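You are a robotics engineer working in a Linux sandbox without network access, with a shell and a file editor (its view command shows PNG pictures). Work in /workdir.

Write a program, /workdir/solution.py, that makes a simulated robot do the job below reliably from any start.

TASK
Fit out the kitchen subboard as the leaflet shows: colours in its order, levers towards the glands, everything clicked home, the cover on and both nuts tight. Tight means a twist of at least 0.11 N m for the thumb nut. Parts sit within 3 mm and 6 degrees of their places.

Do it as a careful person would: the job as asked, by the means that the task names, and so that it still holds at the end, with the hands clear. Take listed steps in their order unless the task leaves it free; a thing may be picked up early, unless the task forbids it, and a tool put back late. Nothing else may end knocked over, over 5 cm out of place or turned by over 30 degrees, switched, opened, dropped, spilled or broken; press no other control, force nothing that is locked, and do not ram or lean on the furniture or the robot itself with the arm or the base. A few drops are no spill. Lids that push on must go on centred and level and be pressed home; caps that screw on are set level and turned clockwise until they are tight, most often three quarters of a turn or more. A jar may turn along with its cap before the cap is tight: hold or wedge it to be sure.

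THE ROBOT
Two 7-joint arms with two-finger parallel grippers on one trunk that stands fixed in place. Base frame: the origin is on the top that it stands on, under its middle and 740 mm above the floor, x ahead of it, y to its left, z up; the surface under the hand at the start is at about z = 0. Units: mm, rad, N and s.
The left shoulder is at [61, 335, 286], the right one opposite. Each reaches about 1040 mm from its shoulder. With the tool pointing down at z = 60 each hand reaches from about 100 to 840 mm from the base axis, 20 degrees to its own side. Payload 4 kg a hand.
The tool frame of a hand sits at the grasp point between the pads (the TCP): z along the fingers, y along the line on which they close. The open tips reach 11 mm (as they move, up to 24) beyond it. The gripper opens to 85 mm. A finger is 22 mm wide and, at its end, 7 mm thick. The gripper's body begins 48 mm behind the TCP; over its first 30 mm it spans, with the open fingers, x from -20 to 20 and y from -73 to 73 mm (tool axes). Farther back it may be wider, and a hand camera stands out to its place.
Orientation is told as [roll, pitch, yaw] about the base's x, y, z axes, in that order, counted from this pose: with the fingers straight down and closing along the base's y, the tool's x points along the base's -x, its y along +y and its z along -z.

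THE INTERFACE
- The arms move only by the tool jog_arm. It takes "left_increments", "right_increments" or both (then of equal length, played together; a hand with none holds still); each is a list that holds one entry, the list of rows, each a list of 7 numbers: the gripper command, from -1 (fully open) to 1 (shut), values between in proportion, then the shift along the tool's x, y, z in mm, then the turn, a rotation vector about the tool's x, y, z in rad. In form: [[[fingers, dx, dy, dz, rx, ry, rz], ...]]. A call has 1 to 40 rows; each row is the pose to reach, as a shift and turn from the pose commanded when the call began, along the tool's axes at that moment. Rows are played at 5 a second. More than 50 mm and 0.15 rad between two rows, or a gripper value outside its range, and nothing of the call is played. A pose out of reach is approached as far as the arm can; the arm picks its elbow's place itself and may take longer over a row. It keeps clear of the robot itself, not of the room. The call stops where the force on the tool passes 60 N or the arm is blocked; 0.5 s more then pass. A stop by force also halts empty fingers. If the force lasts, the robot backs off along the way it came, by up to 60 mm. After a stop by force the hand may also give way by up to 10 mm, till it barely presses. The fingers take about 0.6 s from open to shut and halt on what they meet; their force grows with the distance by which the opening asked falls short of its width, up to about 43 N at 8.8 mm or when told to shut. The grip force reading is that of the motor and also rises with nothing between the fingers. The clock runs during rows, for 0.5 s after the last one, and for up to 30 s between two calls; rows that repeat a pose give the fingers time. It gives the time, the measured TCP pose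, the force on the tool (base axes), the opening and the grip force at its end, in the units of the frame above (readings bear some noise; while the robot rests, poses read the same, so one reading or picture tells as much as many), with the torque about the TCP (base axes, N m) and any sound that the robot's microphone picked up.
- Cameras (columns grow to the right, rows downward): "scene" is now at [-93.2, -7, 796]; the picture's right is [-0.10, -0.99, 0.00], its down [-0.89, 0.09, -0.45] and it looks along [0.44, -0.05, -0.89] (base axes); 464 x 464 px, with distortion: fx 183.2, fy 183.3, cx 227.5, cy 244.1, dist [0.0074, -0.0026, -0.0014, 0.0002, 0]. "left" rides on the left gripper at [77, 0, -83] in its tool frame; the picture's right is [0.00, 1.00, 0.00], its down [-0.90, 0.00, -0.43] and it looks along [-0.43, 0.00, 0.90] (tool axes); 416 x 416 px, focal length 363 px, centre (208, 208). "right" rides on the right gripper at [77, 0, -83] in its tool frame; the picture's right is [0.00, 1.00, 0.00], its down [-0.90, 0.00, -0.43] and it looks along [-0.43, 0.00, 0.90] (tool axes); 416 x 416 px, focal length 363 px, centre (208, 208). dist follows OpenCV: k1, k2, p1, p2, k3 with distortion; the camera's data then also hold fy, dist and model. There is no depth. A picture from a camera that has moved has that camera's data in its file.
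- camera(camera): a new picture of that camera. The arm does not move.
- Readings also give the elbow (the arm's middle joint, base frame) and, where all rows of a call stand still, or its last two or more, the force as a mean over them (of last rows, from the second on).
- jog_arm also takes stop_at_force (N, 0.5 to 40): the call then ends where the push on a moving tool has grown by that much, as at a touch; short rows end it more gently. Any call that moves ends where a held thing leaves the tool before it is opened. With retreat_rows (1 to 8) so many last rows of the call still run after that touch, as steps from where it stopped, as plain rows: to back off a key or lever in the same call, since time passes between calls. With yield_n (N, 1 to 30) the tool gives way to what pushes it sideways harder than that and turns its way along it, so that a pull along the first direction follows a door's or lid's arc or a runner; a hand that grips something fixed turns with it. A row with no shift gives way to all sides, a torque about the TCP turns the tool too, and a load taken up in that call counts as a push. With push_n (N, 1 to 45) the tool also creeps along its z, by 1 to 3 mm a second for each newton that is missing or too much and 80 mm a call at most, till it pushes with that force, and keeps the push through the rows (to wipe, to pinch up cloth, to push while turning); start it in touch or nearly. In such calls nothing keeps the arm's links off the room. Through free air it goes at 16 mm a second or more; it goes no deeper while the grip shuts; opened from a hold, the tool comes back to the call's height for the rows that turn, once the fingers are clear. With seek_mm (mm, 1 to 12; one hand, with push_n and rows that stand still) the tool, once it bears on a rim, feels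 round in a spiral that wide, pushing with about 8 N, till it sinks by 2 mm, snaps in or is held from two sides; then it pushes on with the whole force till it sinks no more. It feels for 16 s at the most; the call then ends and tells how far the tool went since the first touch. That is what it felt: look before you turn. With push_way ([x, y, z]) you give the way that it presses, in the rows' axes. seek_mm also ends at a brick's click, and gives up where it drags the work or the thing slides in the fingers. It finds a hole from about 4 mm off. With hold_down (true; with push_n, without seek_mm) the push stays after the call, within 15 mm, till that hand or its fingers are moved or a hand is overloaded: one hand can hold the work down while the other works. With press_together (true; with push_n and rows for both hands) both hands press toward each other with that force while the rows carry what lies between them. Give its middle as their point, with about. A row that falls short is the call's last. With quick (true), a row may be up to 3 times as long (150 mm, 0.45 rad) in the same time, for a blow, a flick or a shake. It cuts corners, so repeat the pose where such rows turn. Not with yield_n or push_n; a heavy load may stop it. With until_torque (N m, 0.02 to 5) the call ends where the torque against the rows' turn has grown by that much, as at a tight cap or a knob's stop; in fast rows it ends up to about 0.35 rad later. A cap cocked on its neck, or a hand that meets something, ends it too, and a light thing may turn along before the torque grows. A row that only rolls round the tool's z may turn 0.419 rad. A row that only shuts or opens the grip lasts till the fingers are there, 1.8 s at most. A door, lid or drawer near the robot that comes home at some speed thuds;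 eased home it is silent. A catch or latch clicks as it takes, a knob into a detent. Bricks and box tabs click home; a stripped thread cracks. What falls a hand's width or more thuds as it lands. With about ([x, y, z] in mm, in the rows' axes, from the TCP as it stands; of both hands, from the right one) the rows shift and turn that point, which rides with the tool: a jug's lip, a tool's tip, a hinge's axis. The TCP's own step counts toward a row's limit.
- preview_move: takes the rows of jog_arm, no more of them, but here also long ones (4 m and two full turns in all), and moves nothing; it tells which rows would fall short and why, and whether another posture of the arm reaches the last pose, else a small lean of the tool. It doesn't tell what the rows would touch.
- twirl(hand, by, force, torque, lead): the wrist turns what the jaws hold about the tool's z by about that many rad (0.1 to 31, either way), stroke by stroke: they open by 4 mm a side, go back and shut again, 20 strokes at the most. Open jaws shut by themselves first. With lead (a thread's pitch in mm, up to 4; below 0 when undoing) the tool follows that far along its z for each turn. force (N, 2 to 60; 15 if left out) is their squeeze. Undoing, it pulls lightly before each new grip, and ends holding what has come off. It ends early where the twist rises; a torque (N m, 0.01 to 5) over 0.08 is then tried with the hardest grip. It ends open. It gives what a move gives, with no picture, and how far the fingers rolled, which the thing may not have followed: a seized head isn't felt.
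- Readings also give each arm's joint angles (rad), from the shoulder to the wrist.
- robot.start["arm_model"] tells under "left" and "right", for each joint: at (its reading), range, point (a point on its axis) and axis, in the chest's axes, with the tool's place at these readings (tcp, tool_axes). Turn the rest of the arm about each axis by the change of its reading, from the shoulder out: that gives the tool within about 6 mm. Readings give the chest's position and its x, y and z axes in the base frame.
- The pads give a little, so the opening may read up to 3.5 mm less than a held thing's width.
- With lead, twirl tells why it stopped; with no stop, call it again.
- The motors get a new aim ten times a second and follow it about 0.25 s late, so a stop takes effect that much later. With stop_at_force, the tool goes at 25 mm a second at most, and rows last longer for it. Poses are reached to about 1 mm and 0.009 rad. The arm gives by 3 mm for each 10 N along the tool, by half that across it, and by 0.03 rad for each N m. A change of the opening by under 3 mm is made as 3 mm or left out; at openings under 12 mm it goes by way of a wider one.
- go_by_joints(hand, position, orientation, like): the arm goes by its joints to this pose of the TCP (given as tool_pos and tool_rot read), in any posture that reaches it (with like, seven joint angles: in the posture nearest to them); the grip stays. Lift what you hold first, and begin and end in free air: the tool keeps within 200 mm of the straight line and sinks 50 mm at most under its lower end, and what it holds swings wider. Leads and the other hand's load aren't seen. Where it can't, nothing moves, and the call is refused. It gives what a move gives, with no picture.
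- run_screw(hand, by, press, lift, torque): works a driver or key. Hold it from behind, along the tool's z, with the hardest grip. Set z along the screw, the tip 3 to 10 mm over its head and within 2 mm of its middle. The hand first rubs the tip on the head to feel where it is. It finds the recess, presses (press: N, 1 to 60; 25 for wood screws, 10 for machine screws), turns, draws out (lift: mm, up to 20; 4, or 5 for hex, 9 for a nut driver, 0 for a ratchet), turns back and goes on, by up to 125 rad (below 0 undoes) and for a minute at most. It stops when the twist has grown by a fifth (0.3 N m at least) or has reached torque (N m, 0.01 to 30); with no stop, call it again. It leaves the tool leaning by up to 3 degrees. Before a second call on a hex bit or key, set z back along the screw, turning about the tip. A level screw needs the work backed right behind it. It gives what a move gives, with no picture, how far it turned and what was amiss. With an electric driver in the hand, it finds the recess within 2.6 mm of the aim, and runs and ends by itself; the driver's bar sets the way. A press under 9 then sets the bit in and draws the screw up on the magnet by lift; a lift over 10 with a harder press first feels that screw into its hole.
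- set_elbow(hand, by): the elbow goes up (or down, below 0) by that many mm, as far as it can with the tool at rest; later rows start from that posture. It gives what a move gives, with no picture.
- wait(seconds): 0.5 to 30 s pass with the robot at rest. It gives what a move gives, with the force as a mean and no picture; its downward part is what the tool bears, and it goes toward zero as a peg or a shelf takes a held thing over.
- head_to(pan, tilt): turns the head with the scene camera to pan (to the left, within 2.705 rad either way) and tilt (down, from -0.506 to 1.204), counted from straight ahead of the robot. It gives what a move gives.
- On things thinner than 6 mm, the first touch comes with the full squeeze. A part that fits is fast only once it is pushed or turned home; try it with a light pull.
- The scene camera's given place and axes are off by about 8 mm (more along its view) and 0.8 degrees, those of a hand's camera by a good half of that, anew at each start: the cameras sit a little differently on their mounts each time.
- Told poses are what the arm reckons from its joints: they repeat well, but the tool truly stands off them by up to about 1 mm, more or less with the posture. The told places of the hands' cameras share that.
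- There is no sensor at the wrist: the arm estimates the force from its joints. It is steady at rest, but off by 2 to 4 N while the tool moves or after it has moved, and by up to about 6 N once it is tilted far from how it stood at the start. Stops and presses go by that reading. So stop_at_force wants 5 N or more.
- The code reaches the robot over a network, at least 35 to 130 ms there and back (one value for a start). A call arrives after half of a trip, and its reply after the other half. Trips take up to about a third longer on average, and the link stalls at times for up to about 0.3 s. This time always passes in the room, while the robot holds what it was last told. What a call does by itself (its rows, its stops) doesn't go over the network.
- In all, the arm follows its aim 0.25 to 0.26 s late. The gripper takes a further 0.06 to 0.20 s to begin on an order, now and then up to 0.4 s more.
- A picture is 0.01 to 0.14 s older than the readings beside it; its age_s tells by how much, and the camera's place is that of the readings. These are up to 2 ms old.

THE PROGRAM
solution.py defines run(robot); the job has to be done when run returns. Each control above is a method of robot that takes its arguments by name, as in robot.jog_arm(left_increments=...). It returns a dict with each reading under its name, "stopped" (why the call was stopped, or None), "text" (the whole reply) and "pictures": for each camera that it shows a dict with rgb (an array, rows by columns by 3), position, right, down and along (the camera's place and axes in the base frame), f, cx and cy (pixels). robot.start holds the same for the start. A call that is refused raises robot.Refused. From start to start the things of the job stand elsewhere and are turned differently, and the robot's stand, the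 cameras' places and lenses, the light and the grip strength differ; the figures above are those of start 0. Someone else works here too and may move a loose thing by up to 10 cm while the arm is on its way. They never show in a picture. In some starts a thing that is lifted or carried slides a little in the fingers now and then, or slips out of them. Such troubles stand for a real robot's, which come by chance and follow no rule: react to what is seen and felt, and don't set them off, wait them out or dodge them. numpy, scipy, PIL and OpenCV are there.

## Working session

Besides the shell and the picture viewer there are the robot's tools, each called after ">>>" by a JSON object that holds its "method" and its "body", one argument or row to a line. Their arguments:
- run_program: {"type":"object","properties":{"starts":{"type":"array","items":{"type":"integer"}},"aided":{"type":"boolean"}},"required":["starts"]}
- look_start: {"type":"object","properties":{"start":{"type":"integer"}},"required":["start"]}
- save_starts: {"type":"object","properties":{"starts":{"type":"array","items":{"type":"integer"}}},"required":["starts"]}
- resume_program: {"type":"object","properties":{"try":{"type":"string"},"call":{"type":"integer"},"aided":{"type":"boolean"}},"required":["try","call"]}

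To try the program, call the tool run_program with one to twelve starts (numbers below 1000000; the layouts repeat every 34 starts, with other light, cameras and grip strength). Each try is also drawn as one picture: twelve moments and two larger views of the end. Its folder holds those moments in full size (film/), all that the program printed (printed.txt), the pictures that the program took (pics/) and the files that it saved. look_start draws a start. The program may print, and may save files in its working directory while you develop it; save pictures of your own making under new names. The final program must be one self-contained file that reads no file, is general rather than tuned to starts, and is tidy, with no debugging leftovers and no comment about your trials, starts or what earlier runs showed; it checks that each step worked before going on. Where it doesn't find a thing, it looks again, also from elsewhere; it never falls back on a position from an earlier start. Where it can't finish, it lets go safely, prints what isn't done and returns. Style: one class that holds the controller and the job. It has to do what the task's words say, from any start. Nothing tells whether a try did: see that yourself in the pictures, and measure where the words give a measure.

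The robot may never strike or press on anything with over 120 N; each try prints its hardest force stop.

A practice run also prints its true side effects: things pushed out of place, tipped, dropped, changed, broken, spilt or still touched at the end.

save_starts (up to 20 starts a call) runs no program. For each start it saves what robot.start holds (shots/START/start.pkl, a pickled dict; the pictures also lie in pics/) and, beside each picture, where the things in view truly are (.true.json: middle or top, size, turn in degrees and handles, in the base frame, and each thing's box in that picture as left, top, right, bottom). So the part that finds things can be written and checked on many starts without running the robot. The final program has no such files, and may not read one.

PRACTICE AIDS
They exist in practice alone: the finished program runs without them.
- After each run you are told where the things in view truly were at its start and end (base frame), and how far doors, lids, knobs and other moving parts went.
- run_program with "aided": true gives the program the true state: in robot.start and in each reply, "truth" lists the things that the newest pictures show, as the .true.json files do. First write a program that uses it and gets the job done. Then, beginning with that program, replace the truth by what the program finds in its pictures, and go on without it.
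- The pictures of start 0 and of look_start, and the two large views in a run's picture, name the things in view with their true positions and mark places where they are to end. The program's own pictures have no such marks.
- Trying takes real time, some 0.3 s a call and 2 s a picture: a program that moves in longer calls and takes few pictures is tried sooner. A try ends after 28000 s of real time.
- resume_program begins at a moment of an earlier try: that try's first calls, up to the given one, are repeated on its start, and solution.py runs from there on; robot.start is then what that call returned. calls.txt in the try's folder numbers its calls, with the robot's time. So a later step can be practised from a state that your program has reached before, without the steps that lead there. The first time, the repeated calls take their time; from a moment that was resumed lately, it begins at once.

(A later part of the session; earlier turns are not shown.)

```bash
cd /workdir; wc -l dev/src/*.py; cat dev/src/50_job.py
```

```text
  204 dev/src/00_head.py
  126 dev/src/10_shapes.py
   92 dev/src/20_robot.py
  107 dev/src/30_vision.py
  206 dev/src/35_edges.py
  249 dev/src/40_parts.py
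  121 dev/src/45_grasps.py
  740 dev/src/50_job.py
 1845 total
# ------------------------------------------------------------------------------------------- job

def require(condition, trouble):
    """Ends the attempt at hand unless something holds."""
    if not condition:
        raise RuntimeError(trouble)


def name_of(thing):
    return COLOUR_NAMES[thing.tint] + thing.shape.name


class Fitter:
    """The controller and the job."""

    def __init__(self, robot):
        self.robot = robot
        self.reading = dict(robot.start)
        chest = pose(self.reading["chest position"])
        chest[:3, :3] = np.transpose(self.reading["chest axes"])
        self.arms = [Record(hand=hand, chain=chain_of(self.reading["arm_model"][hand], chest), aim=self.tool(hand),
                            mount=None, opening=WIDEST_OPENING, held=None, exit=[], parked=False, setbacks=[])
                     for hand in SHOULDERS]
        self.enclosure = self.leaflet = self.cells = self.outlooks = None
        self.steps = leaflet_steps()
        self.seated, self.loose, self.last_seen = [], [], []

    # ---- readings and short moves

    def call(self, control, **arguments):
        reply = getattr(self.robot, control)(**arguments)
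        self.reading.update(reply, heard=reply.get("heard") or "")
        return reply

    def tool(self, hand):
        """The measured pose of a hand."""
        tool = pose(self.reading[hand + "_tool_pos"])
        tool[:3, :3] = Rotation.from_euler("xyz", self.reading[hand + "_tool_rot"]).as_matrix()
        return tool @ TOOL_DOWN

    def check_load(self, arm):
        """Ends the attempt if what a hand held has slipped out."""
        if arm.held and self.reading[arm.hand + "_gripper_width"] < arm.held.width - 5:
            self.last_seen.append(self.tool(arm.hand)[:3, 3])
            name, arm.held = name_of(arm.held), None
            raise RuntimeError(f"the {name} slipped out")

    def follow(self, arm, poses, rest=1, **options):
        """Moves a hand straight through poses. Returns whether it got to the last one without a stop."""
        rows = [row for leg in zip([arm.aim] + poses, poses) for row in between(*leg, 30)] + poses[-1:] * rest
        steps = [inverse(arm.aim) @ row for row in rows[:40]]
        grip = 1 - 2 * arm.opening / WIDEST_OPENING
        increments = [[grip, *step[:3, 3].tolist(), *turn_of(step).tolist()] for step in steps]
        stopped = self.call("jog_arm", **{arm.hand + "_increments": [increments]}, **options)["stopped"]
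        arm.aim, arm.parked = self.tool(arm.hand), False
        distance, angle = apart(poses[-1], arm.aim)
        if not stopped and distance < 1.8 and angle < 0.016:
            error = inverse(poses[-1]) @ arm.aim
            arm.aim = poses[-1] @ pose(0.3 * error[:3, 3], 0.3 * turn_of(error))
        self.check_load(arm)
        return not stopped and distance < 4 and angle < 0.04

    def set_opening(self, arm, opening):
        if opening != arm.opening:
            arm.opening = min(opening, WIDEST_OPENING)
            self.follow(arm, [arm.aim])

    def creep(self, arm, poses):
        """Moves a hand through poses near other things, and ends the attempt where it is held up."""
        arrived = self.follow(arm, poses, stop_at_force=10)
        if not arrived and math.dist(arm.aim[:3, 3], poses[-1][:3, 3]) > 3:
            arm.setbacks.append(poses[-1])
            raise RuntimeError("the hand was held up on its way")

    def withdraw(self, arm):
        """Takes a hand back up from among the things on the table."""
        higher = [tool for tool in arm.exit if tool[2, 3] > arm.aim[2, 3] + 1]
        if higher:
            self.follow(arm, higher)
        arm.exit = []

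    def settle(self, arm, frame):
        """Brings what a hand holds to a pose as exactly as the arm can."""
        goal, corners = frame @ inverse(arm.held.pose), arm.held.shape.outline
        for _ in range(4):
            arm.aim = self.tool(arm.hand)
            errors = moved(arm.aim @ arm.held.pose, corners) - moved(frame, corners)
            if abs(errors[:, :2]).max() < 0.4:
                return
            self.follow(arm, [goal], stop_at_force=10)

    def press(self, arm, force, seconds, **options):
        """Presses straight down, then eases off again. Returns what was heard."""
        self.follow(arm, [arm.aim], rest=5 * seconds, push_n=force, push_way=(-arm.aim[2, :3]).tolist(), **options)
        heard = self.reading["heard"]
        for _ in range(3):
            left = self.reading[arm.hand + "_wrist_force"][2]
            if left > 6:
                self.follow(arm, [pose(0.35 * left * Z) @ arm.aim])
        return heard

    # ---- the room

    def body(self, things):
        """The robot's trunk, the enclosure with what is in it, the leaflet and some loose things."""
        things = [self.enclosure, self.leaflet] + self.seated + things
        return joined([TRUNK] + [placed(thing.pose, thing.shape.body) for thing in things])

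    def others(self, thing):
        return [other for other in self.loose if other is not thing]

    def scene(self, loose, slack=0.0):
        """All that a hand must keep clear of, grown by margins, with points along its edges."""
        things = [(thing, 1.2 - slack) for thing in [self.enclosure] + self.seated]
        things += [(self.leaflet, 8 - slack)] + [(thing, 3 - slack) for thing in loose]
        bodies = [grown(placed(thing.pose, thing.shape.body), margin) for thing, margin in things]
        bodies += [grown(TRUNK, 7 - slack), grown(TABLE_TOP, 1 - slack), grown(placed(self.enclosure.pose, WALLS), 20)]
        return Record(body=joined(bodies), bare=self.body(loose), rail=self.enclosure.pose[:3, 0],
                      points=np.vstack([moved(thing.pose, thing.shape.outline) for thing, _ in things]),
                      margins=np.concatenate([np.full(len(thing.shape.outline), margin) for thing, margin in things]))

    def arm_body(self, arm, whole=True):
        """An arm as it stands, with its whole hand or only the fingers."""
        tool, elbow = self.tool(arm.hand), self.reading[arm.hand + "_elbow"]
        hand = hand_model(round(min(self.reading[arm.hand + "_gripper_width"], WIDEST_OPENING)))
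        return joined([beam(SHOULDERS[arm.hand], elbow, 55), beam(elbow, moved(tool, -HAND_LENGTH * Z), 50),
                       placed(tool, hand.body if whole else hand.fingers)])

    def tall_things(self):
        return joined([TRUNK, placed(self.leaflet.pose, LEAFLET.body), placed(self.enclosure.pose, WALLS)])

    def on_free_table(self, points):
        """Which points lie over the table, beside the enclosure and the leaflet."""
        x, y, _ = moved(inverse(self.enclosure.pose), points).T
        across, back, _ = moved(inverse(self.leaflet.pose), points).T
        inside = (TABLE_X[0] < x) & (x < TABLE_X[1]) & (TABLE_Y[0] < y) & (y < TABLE_Y[1] - 10)
        return inside & ((abs(x) > 140) | (abs(y) > 90)) & ((abs(across) > 210) | (back < 0) | (back > 193))

    # ---- long moves

    def leeway(self, arm, angles, world):
        """How much room an arm and its load have to spare at some joint angles."""
        shoulder, elbow, wrist, tool = limbs(arm.chain, angles)
        points = hand_model(round(arm.held.width if arm.held else arm.opening)).sparse
        if arm.held:
            points = np.vstack([points, moved(arm.held.pose, arm.held.shape.outline)])
        points = moved(tool, points)
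        upper_arm, forearm = np.linspace(shoulder, elbow, 10), np.linspace(elbow, wrist, 8)
        to_own_arm = np.linalg.norm(points[::4, None] - upper_arm[:7], axis=2).min()
        to_links = gaps(world, np.vstack([upper_arm[5:], forearm]), 90).min()
        return min(points[:, 2].min() - TRAVEL_HEIGHT, gaps(world, points).min() - 15, to_links - 58, to_own_arm - 75)

    def route(self, arm, goal):
        """Joint angles that lead an arm to a pose, with nothing in the way from each to the next."""
        world = joined([self.tall_things()] + [self.arm_body(other) for other in self.arms if other is not arm])
        start, end = np.array(self.reading[arm.hand + "_joint angles"]), postures(arm.hand, goal[None])[0][0]
        least = min(self.leeway(arm, start, world), self.leeway(arm, end, world), 0) - 3
        tools = [pose(lift * Z) @ tool for tool in (arm.aim, goal) for lift in (50, 120, 220)]
        ends = [bearing_of(arm.hand, tool) for tool in (arm.aim, goal)]
        for bearing, yaw in ends + [np.mean(ends, 0)]:
            tools += [drawn_in(arm.hand, bearing, yaw + turn, *place) for turn in (-1.5, 0, 1.5, 3)
                      for place in ((190, 300), (290, 340), (330, 170), (480, 200), (430, 380))]
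        angles, ease = postures(arm.hand, np.array(tools))
        nodes = np.array([start, end] + [row for row in angles[ease > 0] if self.leeway(arm, row, world) > least])
        changes = abs(nodes[:, None] - nodes)
        costs = changes.max(2) + 0.15 * changes.sum(2) + 0.3

        @lru_cache(None)
        def is_clear(first, second):
            rows = np.linspace(nodes[first], nodes[second], math.ceil(changes[first, second].max() / 0.06) + 1)
            return all(self.leeway(arm, row, world) > least for row in rows)

        while (onward := dijkstra(costs, indices=1, return_predecessors=True)[1])[0] >= 0:
            path = [0]
            while path[-1] != 1:
                path.append(onward[path[-1]])
            blocked = next((leg for leg in zip(path, path[1:]) if not is_clear(*leg)), None)
            if not blocked:
                return nodes[path]
            costs[blocked] = costs[blocked[::-1]] = np.inf
        arm.setbacks.append(goal)
        raise RuntimeError("no clear way for the arm was found")

    def reach(self, arm, angles, tool=None, splits=3):
        """Moves an arm to some joint angles; in halves if the robot won't go there in one sweep."""
        tool = limbs(arm.chain, angles)[3] if tool is None else tool
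        orientation = Rotation.from_matrix((tool @ TOOL_DOWN)[:3, :3]).as_euler("xyz")
        try:
            self.call("go_by_joints", hand=arm.hand, position=tool[:3, 3].tolist(),
                      orientation=orientation.tolist(), like=angles.tolist())
        except self.robot.Refused:
            half_way = (angles + self.reading[arm.hand + "_joint angles"]) / 2
            return splits and self.reach(arm, half_way, None, splits - 1) and self.reach(arm, angles, tool, splits - 1)
        arm.aim, arm.parked = self.tool(arm.hand), False
        self.check_load(arm)
        distance, angle = apart(tool, arm.aim)
        return distance < 5 and angle < 0.05

    def swing(self, arm, goal):
        """Takes a hand through free air to a pose, by its joints."""
        route, stations = self.route(arm, goal), []
        for first, second in zip(route, route[1:]):
            count = max(1, math.ceil(max(abs(second - first)[:2].max(), abs(second - first)[4] / 1.5) / 1.2))
            stations += list(np.linspace(first, second, count + 1)[1:])
        if not (all(self.reach(arm, angles) for angles in stations[:-1]) and self.reach(arm, stations[-1], goal)):
            arm.setbacks.append(goal)
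            raise RuntimeError("the arm didn't get where it should")

    def travel(self, arm, goal):
        """Takes a hand to a pose, with the other arm out of the way."""
        for other in self.arms:
            if other is not arm:
                self.park(other)
        self.swing(arm, goal)

    def park(self, arm):
        """Folds an arm away to its own side, as far as the walls allow."""
        if not arm.parked:
            goals = [drawn_in(arm.hand, MIRROR[arm.hand] * angle) for angle in np.radians(np.arange(-25, 96, 10))]
            room = [gaps(self.tall_things(), moved(goal, hand_model(85).sparse)).min() > 20 for goal in goals[1:]]
            self.swing(arm, goals[(room + [False]).index(False)])
            arm.parked = True

    def seconds_to(self, arm, angles):
        """About how long an arm takes to get to each of some postures."""
        changes = abs(angles - self.reading[arm.hand + "_joint angles"]).max(1)
        return 6 + changes / 0.35 + 15 * arm.parked

    # ---- looking

    def picture(self, arm):
        """A view from a hand's camera."""
        view = view_of(self.call("camera", camera=arm.hand)["pictures"][arm.hand])
        view.tool = self.tool(arm.hand)
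        if arm.mount is None:
            arm.mount, arm.lens = inverse(view.tool) @ view.camera, view
        view.camera = view.tool @ arm.mount
        view.colours = np.float32(view.rgb) @ OPPONENTS.T
        view.robot = depth_map(view, joined([TRUNK] + [self.arm_body(other, other is not arm) for other in self.arms]), 3)
        return view

    def viewpoints(self, arm, points, distances, slants, turns):
        """Tool poses from which a hand's camera has one of some points in the middle of its picture."""
        tools, world = [], self.tall_things()
        for point, distance, slant, turn in itertools.product(points, distances, slants, range(turns)):
            tool = turned(Z, turn * math.tau / turns) @ turned(Y, 0.4445 - slant) @ TOOL_DOWN
            camera = tool @ NOMINAL_MOUNT
            tools.append(pose(point - distance * camera[:3, 2] - camera[:3, 3]) @ tool)
        tools = np.array(tools)
        hands = ((tool, moved(tool, hand_model(85).sparse)) for tool in tools[postures(arm.hand, tools)[1] > 10])
        return [tool for tool, hand in hands if hand[:, 2].min() > HOVER_HEIGHT and gaps(world, hand).min() > 25]

    def look_from(self, arm, tool):
        """A view from a tool pose; None if the arm can't get there."""
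        try:
            self.set_opening(arm, WIDEST_OPENING)
            self.travel(arm, tool)
        except RuntimeError:
            return None
        return self.picture(arm)

    def find_enclosure(self):
        """Draws the arms in, and finds the enclosure and the leaflet with the head camera."""
        for arm in self.arms:
            goal = drawn_in(arm.hand, *bearing_of(arm.hand, arm.aim), height=380)
            self.follow(arm, [pose((380 - arm.aim[2, 3]) * Z) @ arm.aim, goal])
        view = view_of(self.call("camera", camera="scene")["pictures"]["scene"])
        found = spot_enclosure(view)[0]
        choices = [(*spot_leaflet(view, way), way) for way in (found, found @ turned(Z, math.pi))]
        _, leaflet, enclosure = max(choices, key=lambda choice: choice[0])
        self.enclosure, self.leaflet = Record(shape=ENCLOSURE, pose=enclosure), Record(shape=LEAFLET, pose=leaflet)

    def calibrate(self, arm):
        """Finds a hand camera's true mount and the enclosure's pose from views that differ much."""
        middle = moved(self.enclosure.pose, 20 * Z)
        tools = np.array(self.viewpoints(arm, [middle], (270, 370), (-0.25, 0, 0.25, 0.45, 0.7), 16))
< truncated lines 287-471 >
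... way(number, goal, index):
            frame, seating = (thing.pose, None) if goal is None else (goals[goal], step)
            return access(arms[number].hand, scene, model, frame, grasps.poses[index], grasps.widths[index], seating)

        @lru_cache(None)
        def cramped(goal, index):
            frame = thing.pose if goal is None else goals[goal]
            return is_cramped(scene, frame @ grasps.poses[index], grasps.widths[index])

        moves = []
        for cost, number, goal, index in sorted(options):
            if len(moves) > 7 or moves and cost > moves[0].cost or way.cache_info().misses > 3000:
                break
            if thing and cramped(None, index) or cramped(goal, index):
                continue
            take = way(number, None, index) if thing else None
            if (take or not thing) and (put := way(number, goal, index)):
                moves.append(Record(arm=arms[number], thing=thing, grasp=grasps.poses[index], take=take, put=put,
                                    width=grasps.widths[index], step=step,
                                    cost=cost + put.cost + (take.cost if take else 0)))
                moves.sort(key=lambda move: move.cost)
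        return moves[0] if moves else None

    def seating(self, step, thing, arms):
        """The best move that takes a thing straight to a step's seat."""
        grasps = GRASPS[step.shape.name]
        usable = tilts_over_table(step.seat, grasps) < (0.06 if step.shape is NUT else MOST_SEATING_TILT)
        if step.shape is NUT:
            usable &= np.linalg.norm(grasps.poses[:, :2, 3], axis=1) < 1.5
        seats = self.enclosure.pose @ step.seat @ np.array(step.shape.symmetries)
        scene = self.scene(self.others(thing) if thing else [])
        return self.transfer(scene, step.shape, thing, arms, some_of(grasps, usable), seats, np.zeros(len(seats)), step)

    def open_spots(self, model, thing, scene):
        """Places on the table with room for a thing, and costs for those that are tight or awkward."""
        spots = moved(self.enclosure.pose, grid(np.arange(-500, 501, 40), np.arange(-340, 261, 40), [RELEASE_HEIGHT]))
        world = joined([scene.bare, self.tall_things()])
        room = np.min([gaps(world, spots + height * Z, 300) for height in (0, 25, 90)], 0) - model.radius
        spans = np.linalg.norm((spots[:, None] - list(SHOULDERS.values()))[..., :2], axis=2)
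        costs = 20 * np.exp(-abs(room) / 25) + (((spans - 460) / 110) ** 2).sum(1) + np.maximum(240 - spots[:, 0], 0) / 6
        if thing:
            costs += 15 * np.exp(-(np.linalg.norm(spots - middle_of(thing), axis=1) / 100) ** 2)
        return spots[room > 8], costs[room > 8]

    def onward_grasps(self, step, rest):
        """By which arms and grasps a part goes on from a resting pose: to its seat, or upright."""
        if rest[2, 2] > 0.9:
            moves = [self.seating(step, None, [arm]) for arm in self.arms]
            return [(move.arm, only(move.grasp, move.width, move.cost)) for move in moves if move]
        grasps = GRASPS[step.shape.name]
        costs = grasps.costs + 14 * sum(tilts_over_table(frame, grasps) ** 2 for frame in (rest, pose(RELEASE_HEIGHT * Z)))
        return [(arm, some_of(grasps, [costs.argmin()])) for arm in self.arms if np.isfinite(costs.min())]

    def staging(self, model, thing, arms, grasps, step=None, loose=None):
        """The best move that sets a thing down in the open: upright if it can, and handy for a step."""
        scene = self.scene(self.others(thing) if loose is None else loose)
        spots, spot_costs = self.open_spots(model, thing, scene)
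        for up in model.ups if len(spots) else ():
            rests = [turned(Z, k * math.tau / 12) @ resting(model, up) for k in range(12)]
            frames = np.array([pose(spot) @ rest for spot in spots for rest in rests])
            lying, costs = pose(-RELEASE_HEIGHT * Z) @ frames, np.repeat(spot_costs, len(rests))
            onward = self.onward_grasps(step, rests[0]) if step else []
            options = [grasp.costs[0] + self.efforts(arm, lying, grasp, 14)[:, 0] for arm, grasp in onward]
            costs += np.min(options + [np.full(len(frames), 90)], 0)
            order = np.argsort(costs)
            handy = (k for k in order[:500] if not onward or any(
                np.isfinite(option[k]) and access(arm.hand, scene, model, lying[k], grasp.poses[0], grasp.widths[0])
                for (arm, grasp), option in zip(onward, options)))
            turns = np.array(model.symmetries[::max(model.folds // 2, 1)])[:1 if up[2] else 2]
            for some in list(itertools.islice(handy, 80)), order[:1600:11]:
                goals = (frames[some, None] @ turns).reshape(-1, 4, 4)
                if len(goals) and (move := self.transfer(scene, model, thing, arms, grasps, goals,
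                                                         np.repeat(costs[some], len(turns)))):
                    return move
        return None

    def freeing(self, thing, step, depth=2):
        """A move that takes a thing into the open, or else one that takes away what hinders that."""
        model, grasps = thing.shape, GRASPS[thing.shape.name]
        if move := self.staging(model, thing, self.arms, grasps, step):
            return move
        if depth and (move := self.staging(model, thing, self.arms, grasps, loose=[])):
            for other in self.others(thing):
                if not access(move.arm.hand, self.scene([other]), model, thing.pose, move.grasp, move.width):
                    if clearing := self.freeing(other, None, depth - 1):
                        return clearing
        return None

    def plan(self, step):
        """The next move for a step: to the seat if there is one, else one that prepares for that."""
        things = self.candidates(step)[:sum(name_of(other) == name_of(step) for other in self.steps)]
        require(things, f"no {name_of(step)} was found")
        if moves := [move for thing in things if (move := self.seating(step, thing, self.arms))]:
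            return min(moves, key=lambda move: move.cost)
        for thing in things:
            if move := self.freeing(thing, step):
                return move
        self.inspect(things[0])
        raise RuntimeError(f"no way to take hold of the {name_of(step)} was found")

    # ---- handling

    def pick(self, move):
        """Looks closely at a thing, takes hold of it and lifts it."""
        arm, known = move.arm, move.thing
        hover = outlook = move.take.empty[-1]
        ray = middle_of(known) - (hover @ arm.mount)[:3, 3]
        if ray[2] > -0.7 * np.linalg.norm(ray) or ray @ (hover @ arm.mount)[:3, 2] < 0.92 * np.linalg.norm(ray):
            _, outlook = next(self.close_views(known, [arm], 1), (arm, hover))
        self.set_opening(arm, WIDEST_OPENING)
        self.travel(arm, outlook)
        self.take_stock([self.picture(arm)], known)
        matches = [(apart(thing.pose @ turn, known.pose), thing, thing.pose @ turn)
                   for thing in self.candidates(known) for turn in known.shape.symmetries]
        matches = [(angle, thing, frame) for (distance, angle), thing, frame in matches if distance < 20 and angle < 0.3]
        require(matches, f"the {name_of(known)} wasn't where it had been")
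        _, thing, frame = min(matches, key=lambda match: match[0])
        take = access(arm.hand, self.scene(self.others(thing), 0.7), thing.shape, frame, move.grasp, move.width)
        require(take, f"the {name_of(thing)} couldn't be taken as planned")
        if outlook is not hover:
            self.travel(arm, take.empty[-1])
        self.set_opening(arm, take.opening)
        arm.exit = take.empty
        self.creep(arm, take.empty[::-1])
        error = inverse(take.tool) @ self.tool(arm.hand)
        self.set_opening(arm, 0)
        if not -4.5 < self.reading[arm.hand + "_gripper_width"] - move.width < 2.5:
            self.set_opening(arm, take.opening)
            arm.setbacks.append(take.tool)
            raise RuntimeError(f"the fingers missed the {name_of(thing)}")
        grasp = move.grasp @ pose(error[:3, 3] * (1, 0, 1), turn_of(error) * Y)
        arm.held = Record(shape=thing.shape, tint=thing.tint, width=move.width, pose=inverse(grasp))
        self.loose = self.others(thing)
        arm.exit = take.loaded
        self.withdraw(arm)

    def release(self, arm, put):
        """Lets go of a thing and takes the hand away."""
        arm.held, arm.exit = None, put.empty
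        self.set_opening(arm, put.opening)
        self.withdraw(arm)

    def lower(self, arm, frame, beyond):
        """Lowers a load towards a pose till it touches. Returns how far over that pose it then is."""
        self.follow(arm, [pose(-beyond * Z) @ frame @ inverse(arm.held.pose)], stop_at_force=7)
        return self.height_over(arm, frame)

    def height_over(self, arm, frame):
        return (self.tool(arm.hand) @ arm.held.pose - frame)[2, 3]

    def put_down(self, move):
        """Sets what a hand holds down on the table."""
        arm, held, frame = move.arm, move.arm.held, move.put.frame
        self.travel(arm, move.put.loaded[-1])
        self.measure(arm)
        put = access(arm.hand, self.scene(self.loose, 1), held.shape, frame, inverse(held.pose), held.width)
        require(put, f"the {name_of(held)} has slid in the fingers")
        arm.exit = put.loaded
        self.creep(arm, put.loaded[::-1])
        if self.lower(arm, frame, 10) > 4:
            arm.setbacks.append(put.tool)
            raise RuntimeError("something is in the way on the table")
        template = max((item for item in TEMPLATES if item.model is held.shape),
                       key=lambda item: max(item.frame[2, :3] @ (frame @ turn)[2, :3] for turn in held.shape.symmetries))
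        frame = max((frame @ turn for turn in held.shape.symmetries), key=lambda way: way[2, :3] @ template.frame[2, :3])
        frame = pose(-RELEASE_HEIGHT * Z) @ frame
        self.loose.append(Record(shape=held.shape, tint=held.tint, pose=frame, template=template, score=1.0,
                                 inspected=True))
        self.release(arm, put)

    def line_up(self, arm, step, frame):
        """Measures a load and the enclosure from where the hand is. Returns the access to the seat."""
        view, held = self.measure(arm), arm.held
        enclosure = self.enclosure_in(view, [Record(shape=held.shape, pose=view.tool @ held.pose)])
        put = access(arm.hand, self.scene(self.loose, 1), held.shape, frame, inverse(held.pose), held.width, step)
        require(put, f"the {name_of(held)} has slid in the fingers")
        return put, enclosure @ inverse(self.enclosure.pose) @ frame

    def enter(self, move, offset):
        """Lines a load up just over its seat, some way off it, and lowers it. Returns the seat if it went in."""
        arm, step = move.arm, move.step
        put, seat = self.line_up(arm, step, move.put.frame)
        shift = self.enclosure.pose[:3, :3] @ (min(step.aside, 0.4) + offset[0], offset[1], step.entry)
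        arm.exit = [pose(step.entry * Z) @ put.tool] + put.loaded[1:]
        self.settle(arm, pose(shift) @ seat)
        if self.lower(arm, pose(shift * (1, 1, 0)) @ seat, 2) > step.early + 1.5:
            self.press(arm, 14, 2)
        if self.height_over(arm, seat) < step.early + 1.5:
            return put, seat
        self.follow(arm, [pose((step.entry - self.height_over(arm, seat)) * Z) @ arm.aim])
        return None

    def insert(self, move):
        """Takes what a hand holds to its seat and home."""
        arm, step, held = move.arm, move.step, move.arm.held
        self.travel(arm, move.put.loaded[-1])
        put, seat = self.line_up(arm, step, move.put.frame)
        arm.exit = put.loaded[1:]
        entry = pose(step.aside * self.enclosure.pose[:3, 0] + step.entry * Z) @ seat @ inverse(held.pose)
        self.creep(arm, [pose((arm.aim - entry)[2, 3] * Z) @ entry, entry])
        tries = (self.enter(move, offset) for offset in ((0, 0), (0, 0), (1.2, 0), (-1.2, 0), (0, 1), (0, -1)))
        put, seat = next(filter(None, tries), (None, None))
        require(put, f"the {name_of(step)} didn't go in")
        if step.shape is NUT:
            self.tighten(arm, seat)
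        else:
            heard = self.press(arm, step.force, 4)
            require(heard or self.height_over(arm, seat) < 1.5, f"the {name_of(step)} didn't go home")
        self.release(arm, put)
        self.verify(arm, Record(shape=step.shape, tint=step.tint, pose=move.put.frame))
        self.steps.pop(0)

    def verify(self, arm, part):
        self.set_opening(arm, WIDEST_OPENING)
        self.picture(arm)
        self.seated.append(part)

    def tighten(self, arm, seat):
        """Turns a nut that sits on its stud down, till a further try finds it tight."""
        held, arm.held = arm.held, None
        for _ in range(9):
            reply = self.call("twirl", hand=arm.hand, by=31, force=15, torque=0.3, lead=1.0)
            arm.aim, arm.opening = self.tool(arm.hand), self.reading[arm.hand + "_gripper_width"]
            if reply["stopped"] and reply["fingers rolled"] < 1:
                break

    def recover(self):
        """Gets the hands back up and empty after an attempt has failed."""
        for arm, _ in itertools.product(self.arms, range(4)):
            try:
                self.withdraw(arm)
                if held := arm.held:
                    move = self.staging(held.shape, None, [arm], only(inverse(held.pose), held.width), self.steps[0])
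                    require(move, "no room to set a part down was found")
                    self.put_down(move)
            except RuntimeError:
                continue

    # ---- the job

    def attempt(self, step):
        """Makes one move for a step."""
        if self.last_seen:
            self.explore(self.steps, 8)
        self.explore([step], 40)
        move = self.plan(step)
        self.pick(move)
        if move.step:
            self.insert(move)
        else:
            self.put_down(move)

    def fit(self, step):
        """Works at a step till it is done."""
        for _ in range(14):
            try:
                self.attempt(step)
            except RuntimeError as trouble:
                self.note(trouble)
                self.recover()
            if not self.steps or self.steps[0] is not step:
                return
        raise RuntimeError(f"the {name_of(step)} couldn't be fitted")

    def note(self, trouble):
        print(f"Trying again: {trouble}.")

    def run(self):
        try:
            self.survey()
            while self.steps:
                self.fit(self.steps[0])
            for arm in self.arms:
                self.park(arm)
        except RuntimeError as trouble:
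            print(f"Stopped: {trouble}. Not done: {', '.join(map(name_of, self.steps))}.")


def run(robot):
    Fitter(robot).run()
```

```bash
cd /workdir; sed -n 283,475p dev/src/50_job.py
```

```text
                chosen.append(np.linalg.norm(traits[:, None] - traits[chosen], axis=2).min(1).argmax())
            left = list(tools[chosen[len(views):]])
            while left:
                nearest = self.seconds_to(arm, postures(arm.hand, np.array(left))[0]).argmin()
                views.append(self.look_from(arm, left.pop(nearest)))
            usable = [view for view in views if view]
            first = calibrated(usable, arm.mount, self.enclosure.pose)
            if second := first and calibrated(usable, *first):
                arm.mount, self.enclosure.pose = second
                return usable
        raise RuntimeError("the enclosure wasn't found")

    def survey(self):
        """Finds the enclosure, the leaflet and the parts."""
        self.find_enclosure()
        views = [view for arm in self.arms for view in self.calibrate(arm)]
        near = [view for view in views if in_sight(view, moved(self.leaflet.pose, LEAFLET.outline)).mean() > 0.12]
        if near:
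            frame = best_nearby(near, LEAFLET, self.leaflet.pose, np.arange(-24, 25, 2), np.radians(np.arange(-4, 4.1, 0.5)))
            self.leaflet.pose = fitted(near, LEAFLET, frame, (6, 4, 2))
        cells = moved(self.enclosure.pose, grid(np.arange(-660, 661, 40), np.arange(-380, 441, 40), [15]))
        self.cells = cells[self.on_free_table(cells)]
        self.outlooks = [self.outlooks_of(arm) for arm in self.arms]
        for count in range(len(views)):
            self.take_stock(views[:count + 1])
        self.explore(self.steps, 40, views)

    def covered(self, view, world):
        """Which cells of the table a view shows well."""
        rays = view.camera[:3, 3] - self.cells
        steep = rays[:, 2] > 0.72 * np.linalg.norm(rays, axis=1)
        seen = steep & within(view, projected(view, self.cells), 25)
        seen[seen] = in_sight(view, self.cells[seen], world)
        return seen

    def outlooks_of(self, arm):
        """Poses from which a hand may look over the table, and the cells that each shows."""
        points = moved(self.enclosure.pose, grid(np.linspace(-560, 560, 9), np.linspace(-300, 340, 6), [0]))
        tools = np.array(self.viewpoints(arm, points, (330, 440), (0.05, 0.3, 0.55), 6))
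        angles, world, cells = postures(arm.hand, tools)[0], grown(self.tall_things(), 6), []
        for tool, row in zip(tools, angles):
            shoulder, elbow, wrist, _ = limbs(arm.chain, row)
            own = [beam(shoulder, elbow, 60), beam(elbow, wrist, 55), placed(tool, hand_model(85).fingers)]
            view = Record(camera=tool @ arm.mount, focal=arm.lens.focal, centre=arm.lens.centre,
                          size=arm.lens.size, robot=NO_ROBOT)
            cells.append(self.covered(view, joined([world] + own)))
        return Record(arm=arm, tools=tools, angles=angles, cells=np.array(cells, np.float32))

    def take_stock(self, views, doubted=None):
        """Brings the map of loose things up to date with the last of some views.

        A thing that isn't found again stays, unless the bare table shows in its place or it lies where a
        doubted one did.
        """
        view, fixed = views[-1], self.body([])
        prepare(view, self.enclosure.pose)
        expected, kept = [], []
        for thing in self.loose:
            weak = doubted is not None and overlap(thing, doubted) or is_gone(view, thing, fixed)
            shown = weak or in_sight(view, moved(thing.pose, thing.shape.outline), fixed).mean() > 0.7
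            expected += [(thing, weak)] * shown
            kept += [thing] * (not shown)
        found = sightings(views, self.body(kept), self.on_free_table, [thing for thing, _ in expected])
        for thing, weak in expected:
            again = [other for other in found if overlap(other, thing)]
            for other in again:
                if other.shape is thing.shape:
                    other.tint, other.inspected = other.tint or thing.tint, thing.inspected
                    other.score = max(other.score, thing.score)
            if not again and weak:
                self.last_seen.append(middle_of(thing))
            elif not again:
                kept.append(thing)
        self.loose = kept + found

    def candidates(self, step):
        """The loose things that may serve for a step, the surest first."""
        things = [thing for thing in self.loose if thing.shape is step.shape and thing.tint == step.tint]
        return sorted(things, key=lambda thing: -thing.score)

    def missing(self, steps):
        """Those of some steps for which no part is known."""
        names = [name_of(step) for step in steps]
        known = [name_of(thing) for thing in self.loose if thing.inspected or thing.score > 0.42]
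        return [step for k, step in enumerate(steps) if known.count(names[k]) < names[:k + 1].count(names[k])]

    def explore(self, steps, most_views, views=()):
        """Looks round till the parts for some steps are known, first where things went missing."""
        views = list(views)
        distances = np.linalg.norm(self.cells - self.enclosure.pose[:3, 3], axis=1)
        chances = 0.1 + np.exp(-(distances / 600) ** 4)
        for place in self.last_seen:
            chances += 40 * np.exp(-(np.linalg.norm((self.cells - place)[:, :2], axis=1) / 110) ** 2)
        for view in views:
            chances[self.covered(view, self.body([]))] *= 0.25
        appeal = [np.ones(len(outlook.tools)) for outlook in self.outlooks]
        for _ in range(most_views):
            if not (missing := self.missing(steps)):
                break
            if unsure := [thing for thing in self.loose for step in missing if not thing.inspected and
                          thing.shape is step.shape and (thing.tint is None if step.tint != thing.tint else thing.score <= 0.42)]:
                self.inspect(unsure[0])
                continue
            merits = [weights * (outlook.cells @ chances) / self.seconds_to(outlook.arm, outlook.angles)
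                      for outlook, weights in zip(self.outlooks, appeal)]
            side = int(np.argmax([merit.max() for merit in merits]))
            outlook, tool = self.outlooks[side], self.outlooks[side].tools[merits[side].argmax()]
            appeal[side] *= 1 - np.exp(-((outlook.tools - tool)[:, :3] ** 2 @ (2, 2, 2, 1e-4)).sum(1))
            if view := self.look_from(outlook.arm, tool):
                views.append(view)
                self.take_stock(views)
                chances[self.covered(view, self.body([]))] *= 0.25
        self.last_seen = []

    def close_views(self, thing, arms, count):
        """Arms and tool poses for looking at a thing from close by, each from another side."""
        middle, world = middle_of(thing), self.body(self.others(thing))
        choices = [(arm, tool) for arm in arms
                   for tool in self.viewpoints(arm, [middle], (220, 290, 380), (-0.2, 0.1, 0.3, 0.5, 0.7), 10)]
        cameras = np.array([tool @ arm.mount for arm, tool in choices]).reshape(-1, 4, 4)
        ranges, rays = np.linalg.norm(cameras[:, :3, 3] - middle, axis=1), cameras[:, :3, 2]
        costs = np.array([self.seconds_to(arm, postures(arm.hand, tool[None])[0])[0] for arm, tool in choices])
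        costs += ranges / 6 + 60 * rays[:, 2] + 200 * (cast(world, cameras[:, :3, 3], rays, 6)[0] < ranges - 20)
        for _ in choices[:count]:
            best = costs.argmin()
            costs += 50 * np.exp(-(np.linalg.norm(rays - rays[best], axis=1) / 0.35) ** 2)
            yield choices[best]

    def inspect(self, thing):
        """Makes sure what a thing is and how it lies."""
        views = [view for choice in self.close_views(thing, self.arms, 2) if (view := self.look_from(*choice))]
        for count in range(len(views)):
            self.take_stock(views[:count + 1], thing if count == len(views) - 1 else None)
        for other in self.loose:
            other.inspected |= other is thing or overlap(other, thing)

    def measure(self, arm):
        """Finds how a hand holds its load. Returns the view."""
        view, held = self.picture(arm), arm.held
        fingers = placed(view.tool, hand_model(round(held.width)).fingers)
        close = Record(**vars(view) | {"robot": NO_ROBOT})
        held.pose = inverse(view.tool) @ found_in_fingers(close, held.shape, view.tool @ held.pose, fingers)
        return view

    def enclosure_in(self, view, things):
        """The enclosure's pose as a close view shows it, which cancels the arm's own small errors."""
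        bodies = [placed(thing.pose, thing.shape.body) for thing in self.seated + things]
        world = grown(joined(bodies), 1.5)
        return fitted([view], ENCLOSURE, self.enclosure.pose, (1.5, 1, 0.6), NEARLY_KNOWN, world)

    # ---- planning

    def efforts(self, arm, frames, grasps, tilt_cost):
        """The cost of each grasp of a thing at each of some poses, which all have the same side up."""
        tilts = tilts_over_table(frames[0], grasps)
        usable = np.nonzero(np.isfinite(tilts))[0]
        result = np.full((len(frames), len(tilts)), np.inf)
        if len(usable):
            tools = (frames[:, None] @ grasps.poses[usable]).reshape(-1, 4, 4)
            ease = postures(arm.hand, tools)[1]
            costs = np.where(ease > 0, 8 * np.exp(-abs(ease) / 15), np.inf)
            for tool in arm.setbacks:
                costs += 20 * np.exp(-((tools - tool)[:, :3] ** 2 @ (10, 10, 10, 1e-4)).sum(1))
            result[:, usable] = costs.reshape(len(frames), -1) + tilt_cost * tilts[usable] ** 2
        return result

    def transfer(self, scene, model, thing, arms, grasps, goals, goal_costs, step=None):
        """The best move that takes a thing, or what is in hand already, to one of some poses."""
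        options = []
        for number, arm in enumerate(arms):
            taking = grasps.costs + (self.efforts(arm, thing.pose[None], grasps, 14)[0] if thing else 0)
            usable = np.nonzero(np.isfinite(taking))[0]
            putting = self.efforts(arm, goals, some_of(grasps, usable), 40 if step else 14)
            totals = taking[usable] + goal_costs[:, None] + putting + 2 * arm.parked
            goal, index = np.nonzero(np.isfinite(totals))
            options += zip(totals[goal, index].tolist(), [number] * len(goal), goal.tolist(), usable[index].tolist())

        @lru_cache(None)
        def way(number, goal, index):
            frame, seating = (thing.pose, None) if goal is None else (goals[goal], step)
            return access(arms[number].hand, scene, model, frame, grasps.poses[index], grasps.widths[index], seating)

        @lru_cache(None)
        def cramped(goal, index):
            frame = thing.pose if goal is None else goals[goal]
            return is_cramped(scene, frame @ grasps.poses[index], grasps.widths[index])

        moves = []
        for cost, number, goal, index in sorted(options):
            if len(moves) > 7 or moves and cost > moves[0].cost or way.cache_info().misses > 3000:
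                break
            if thing and cramped(None, index) or cramped(goal, index):
                continue
```

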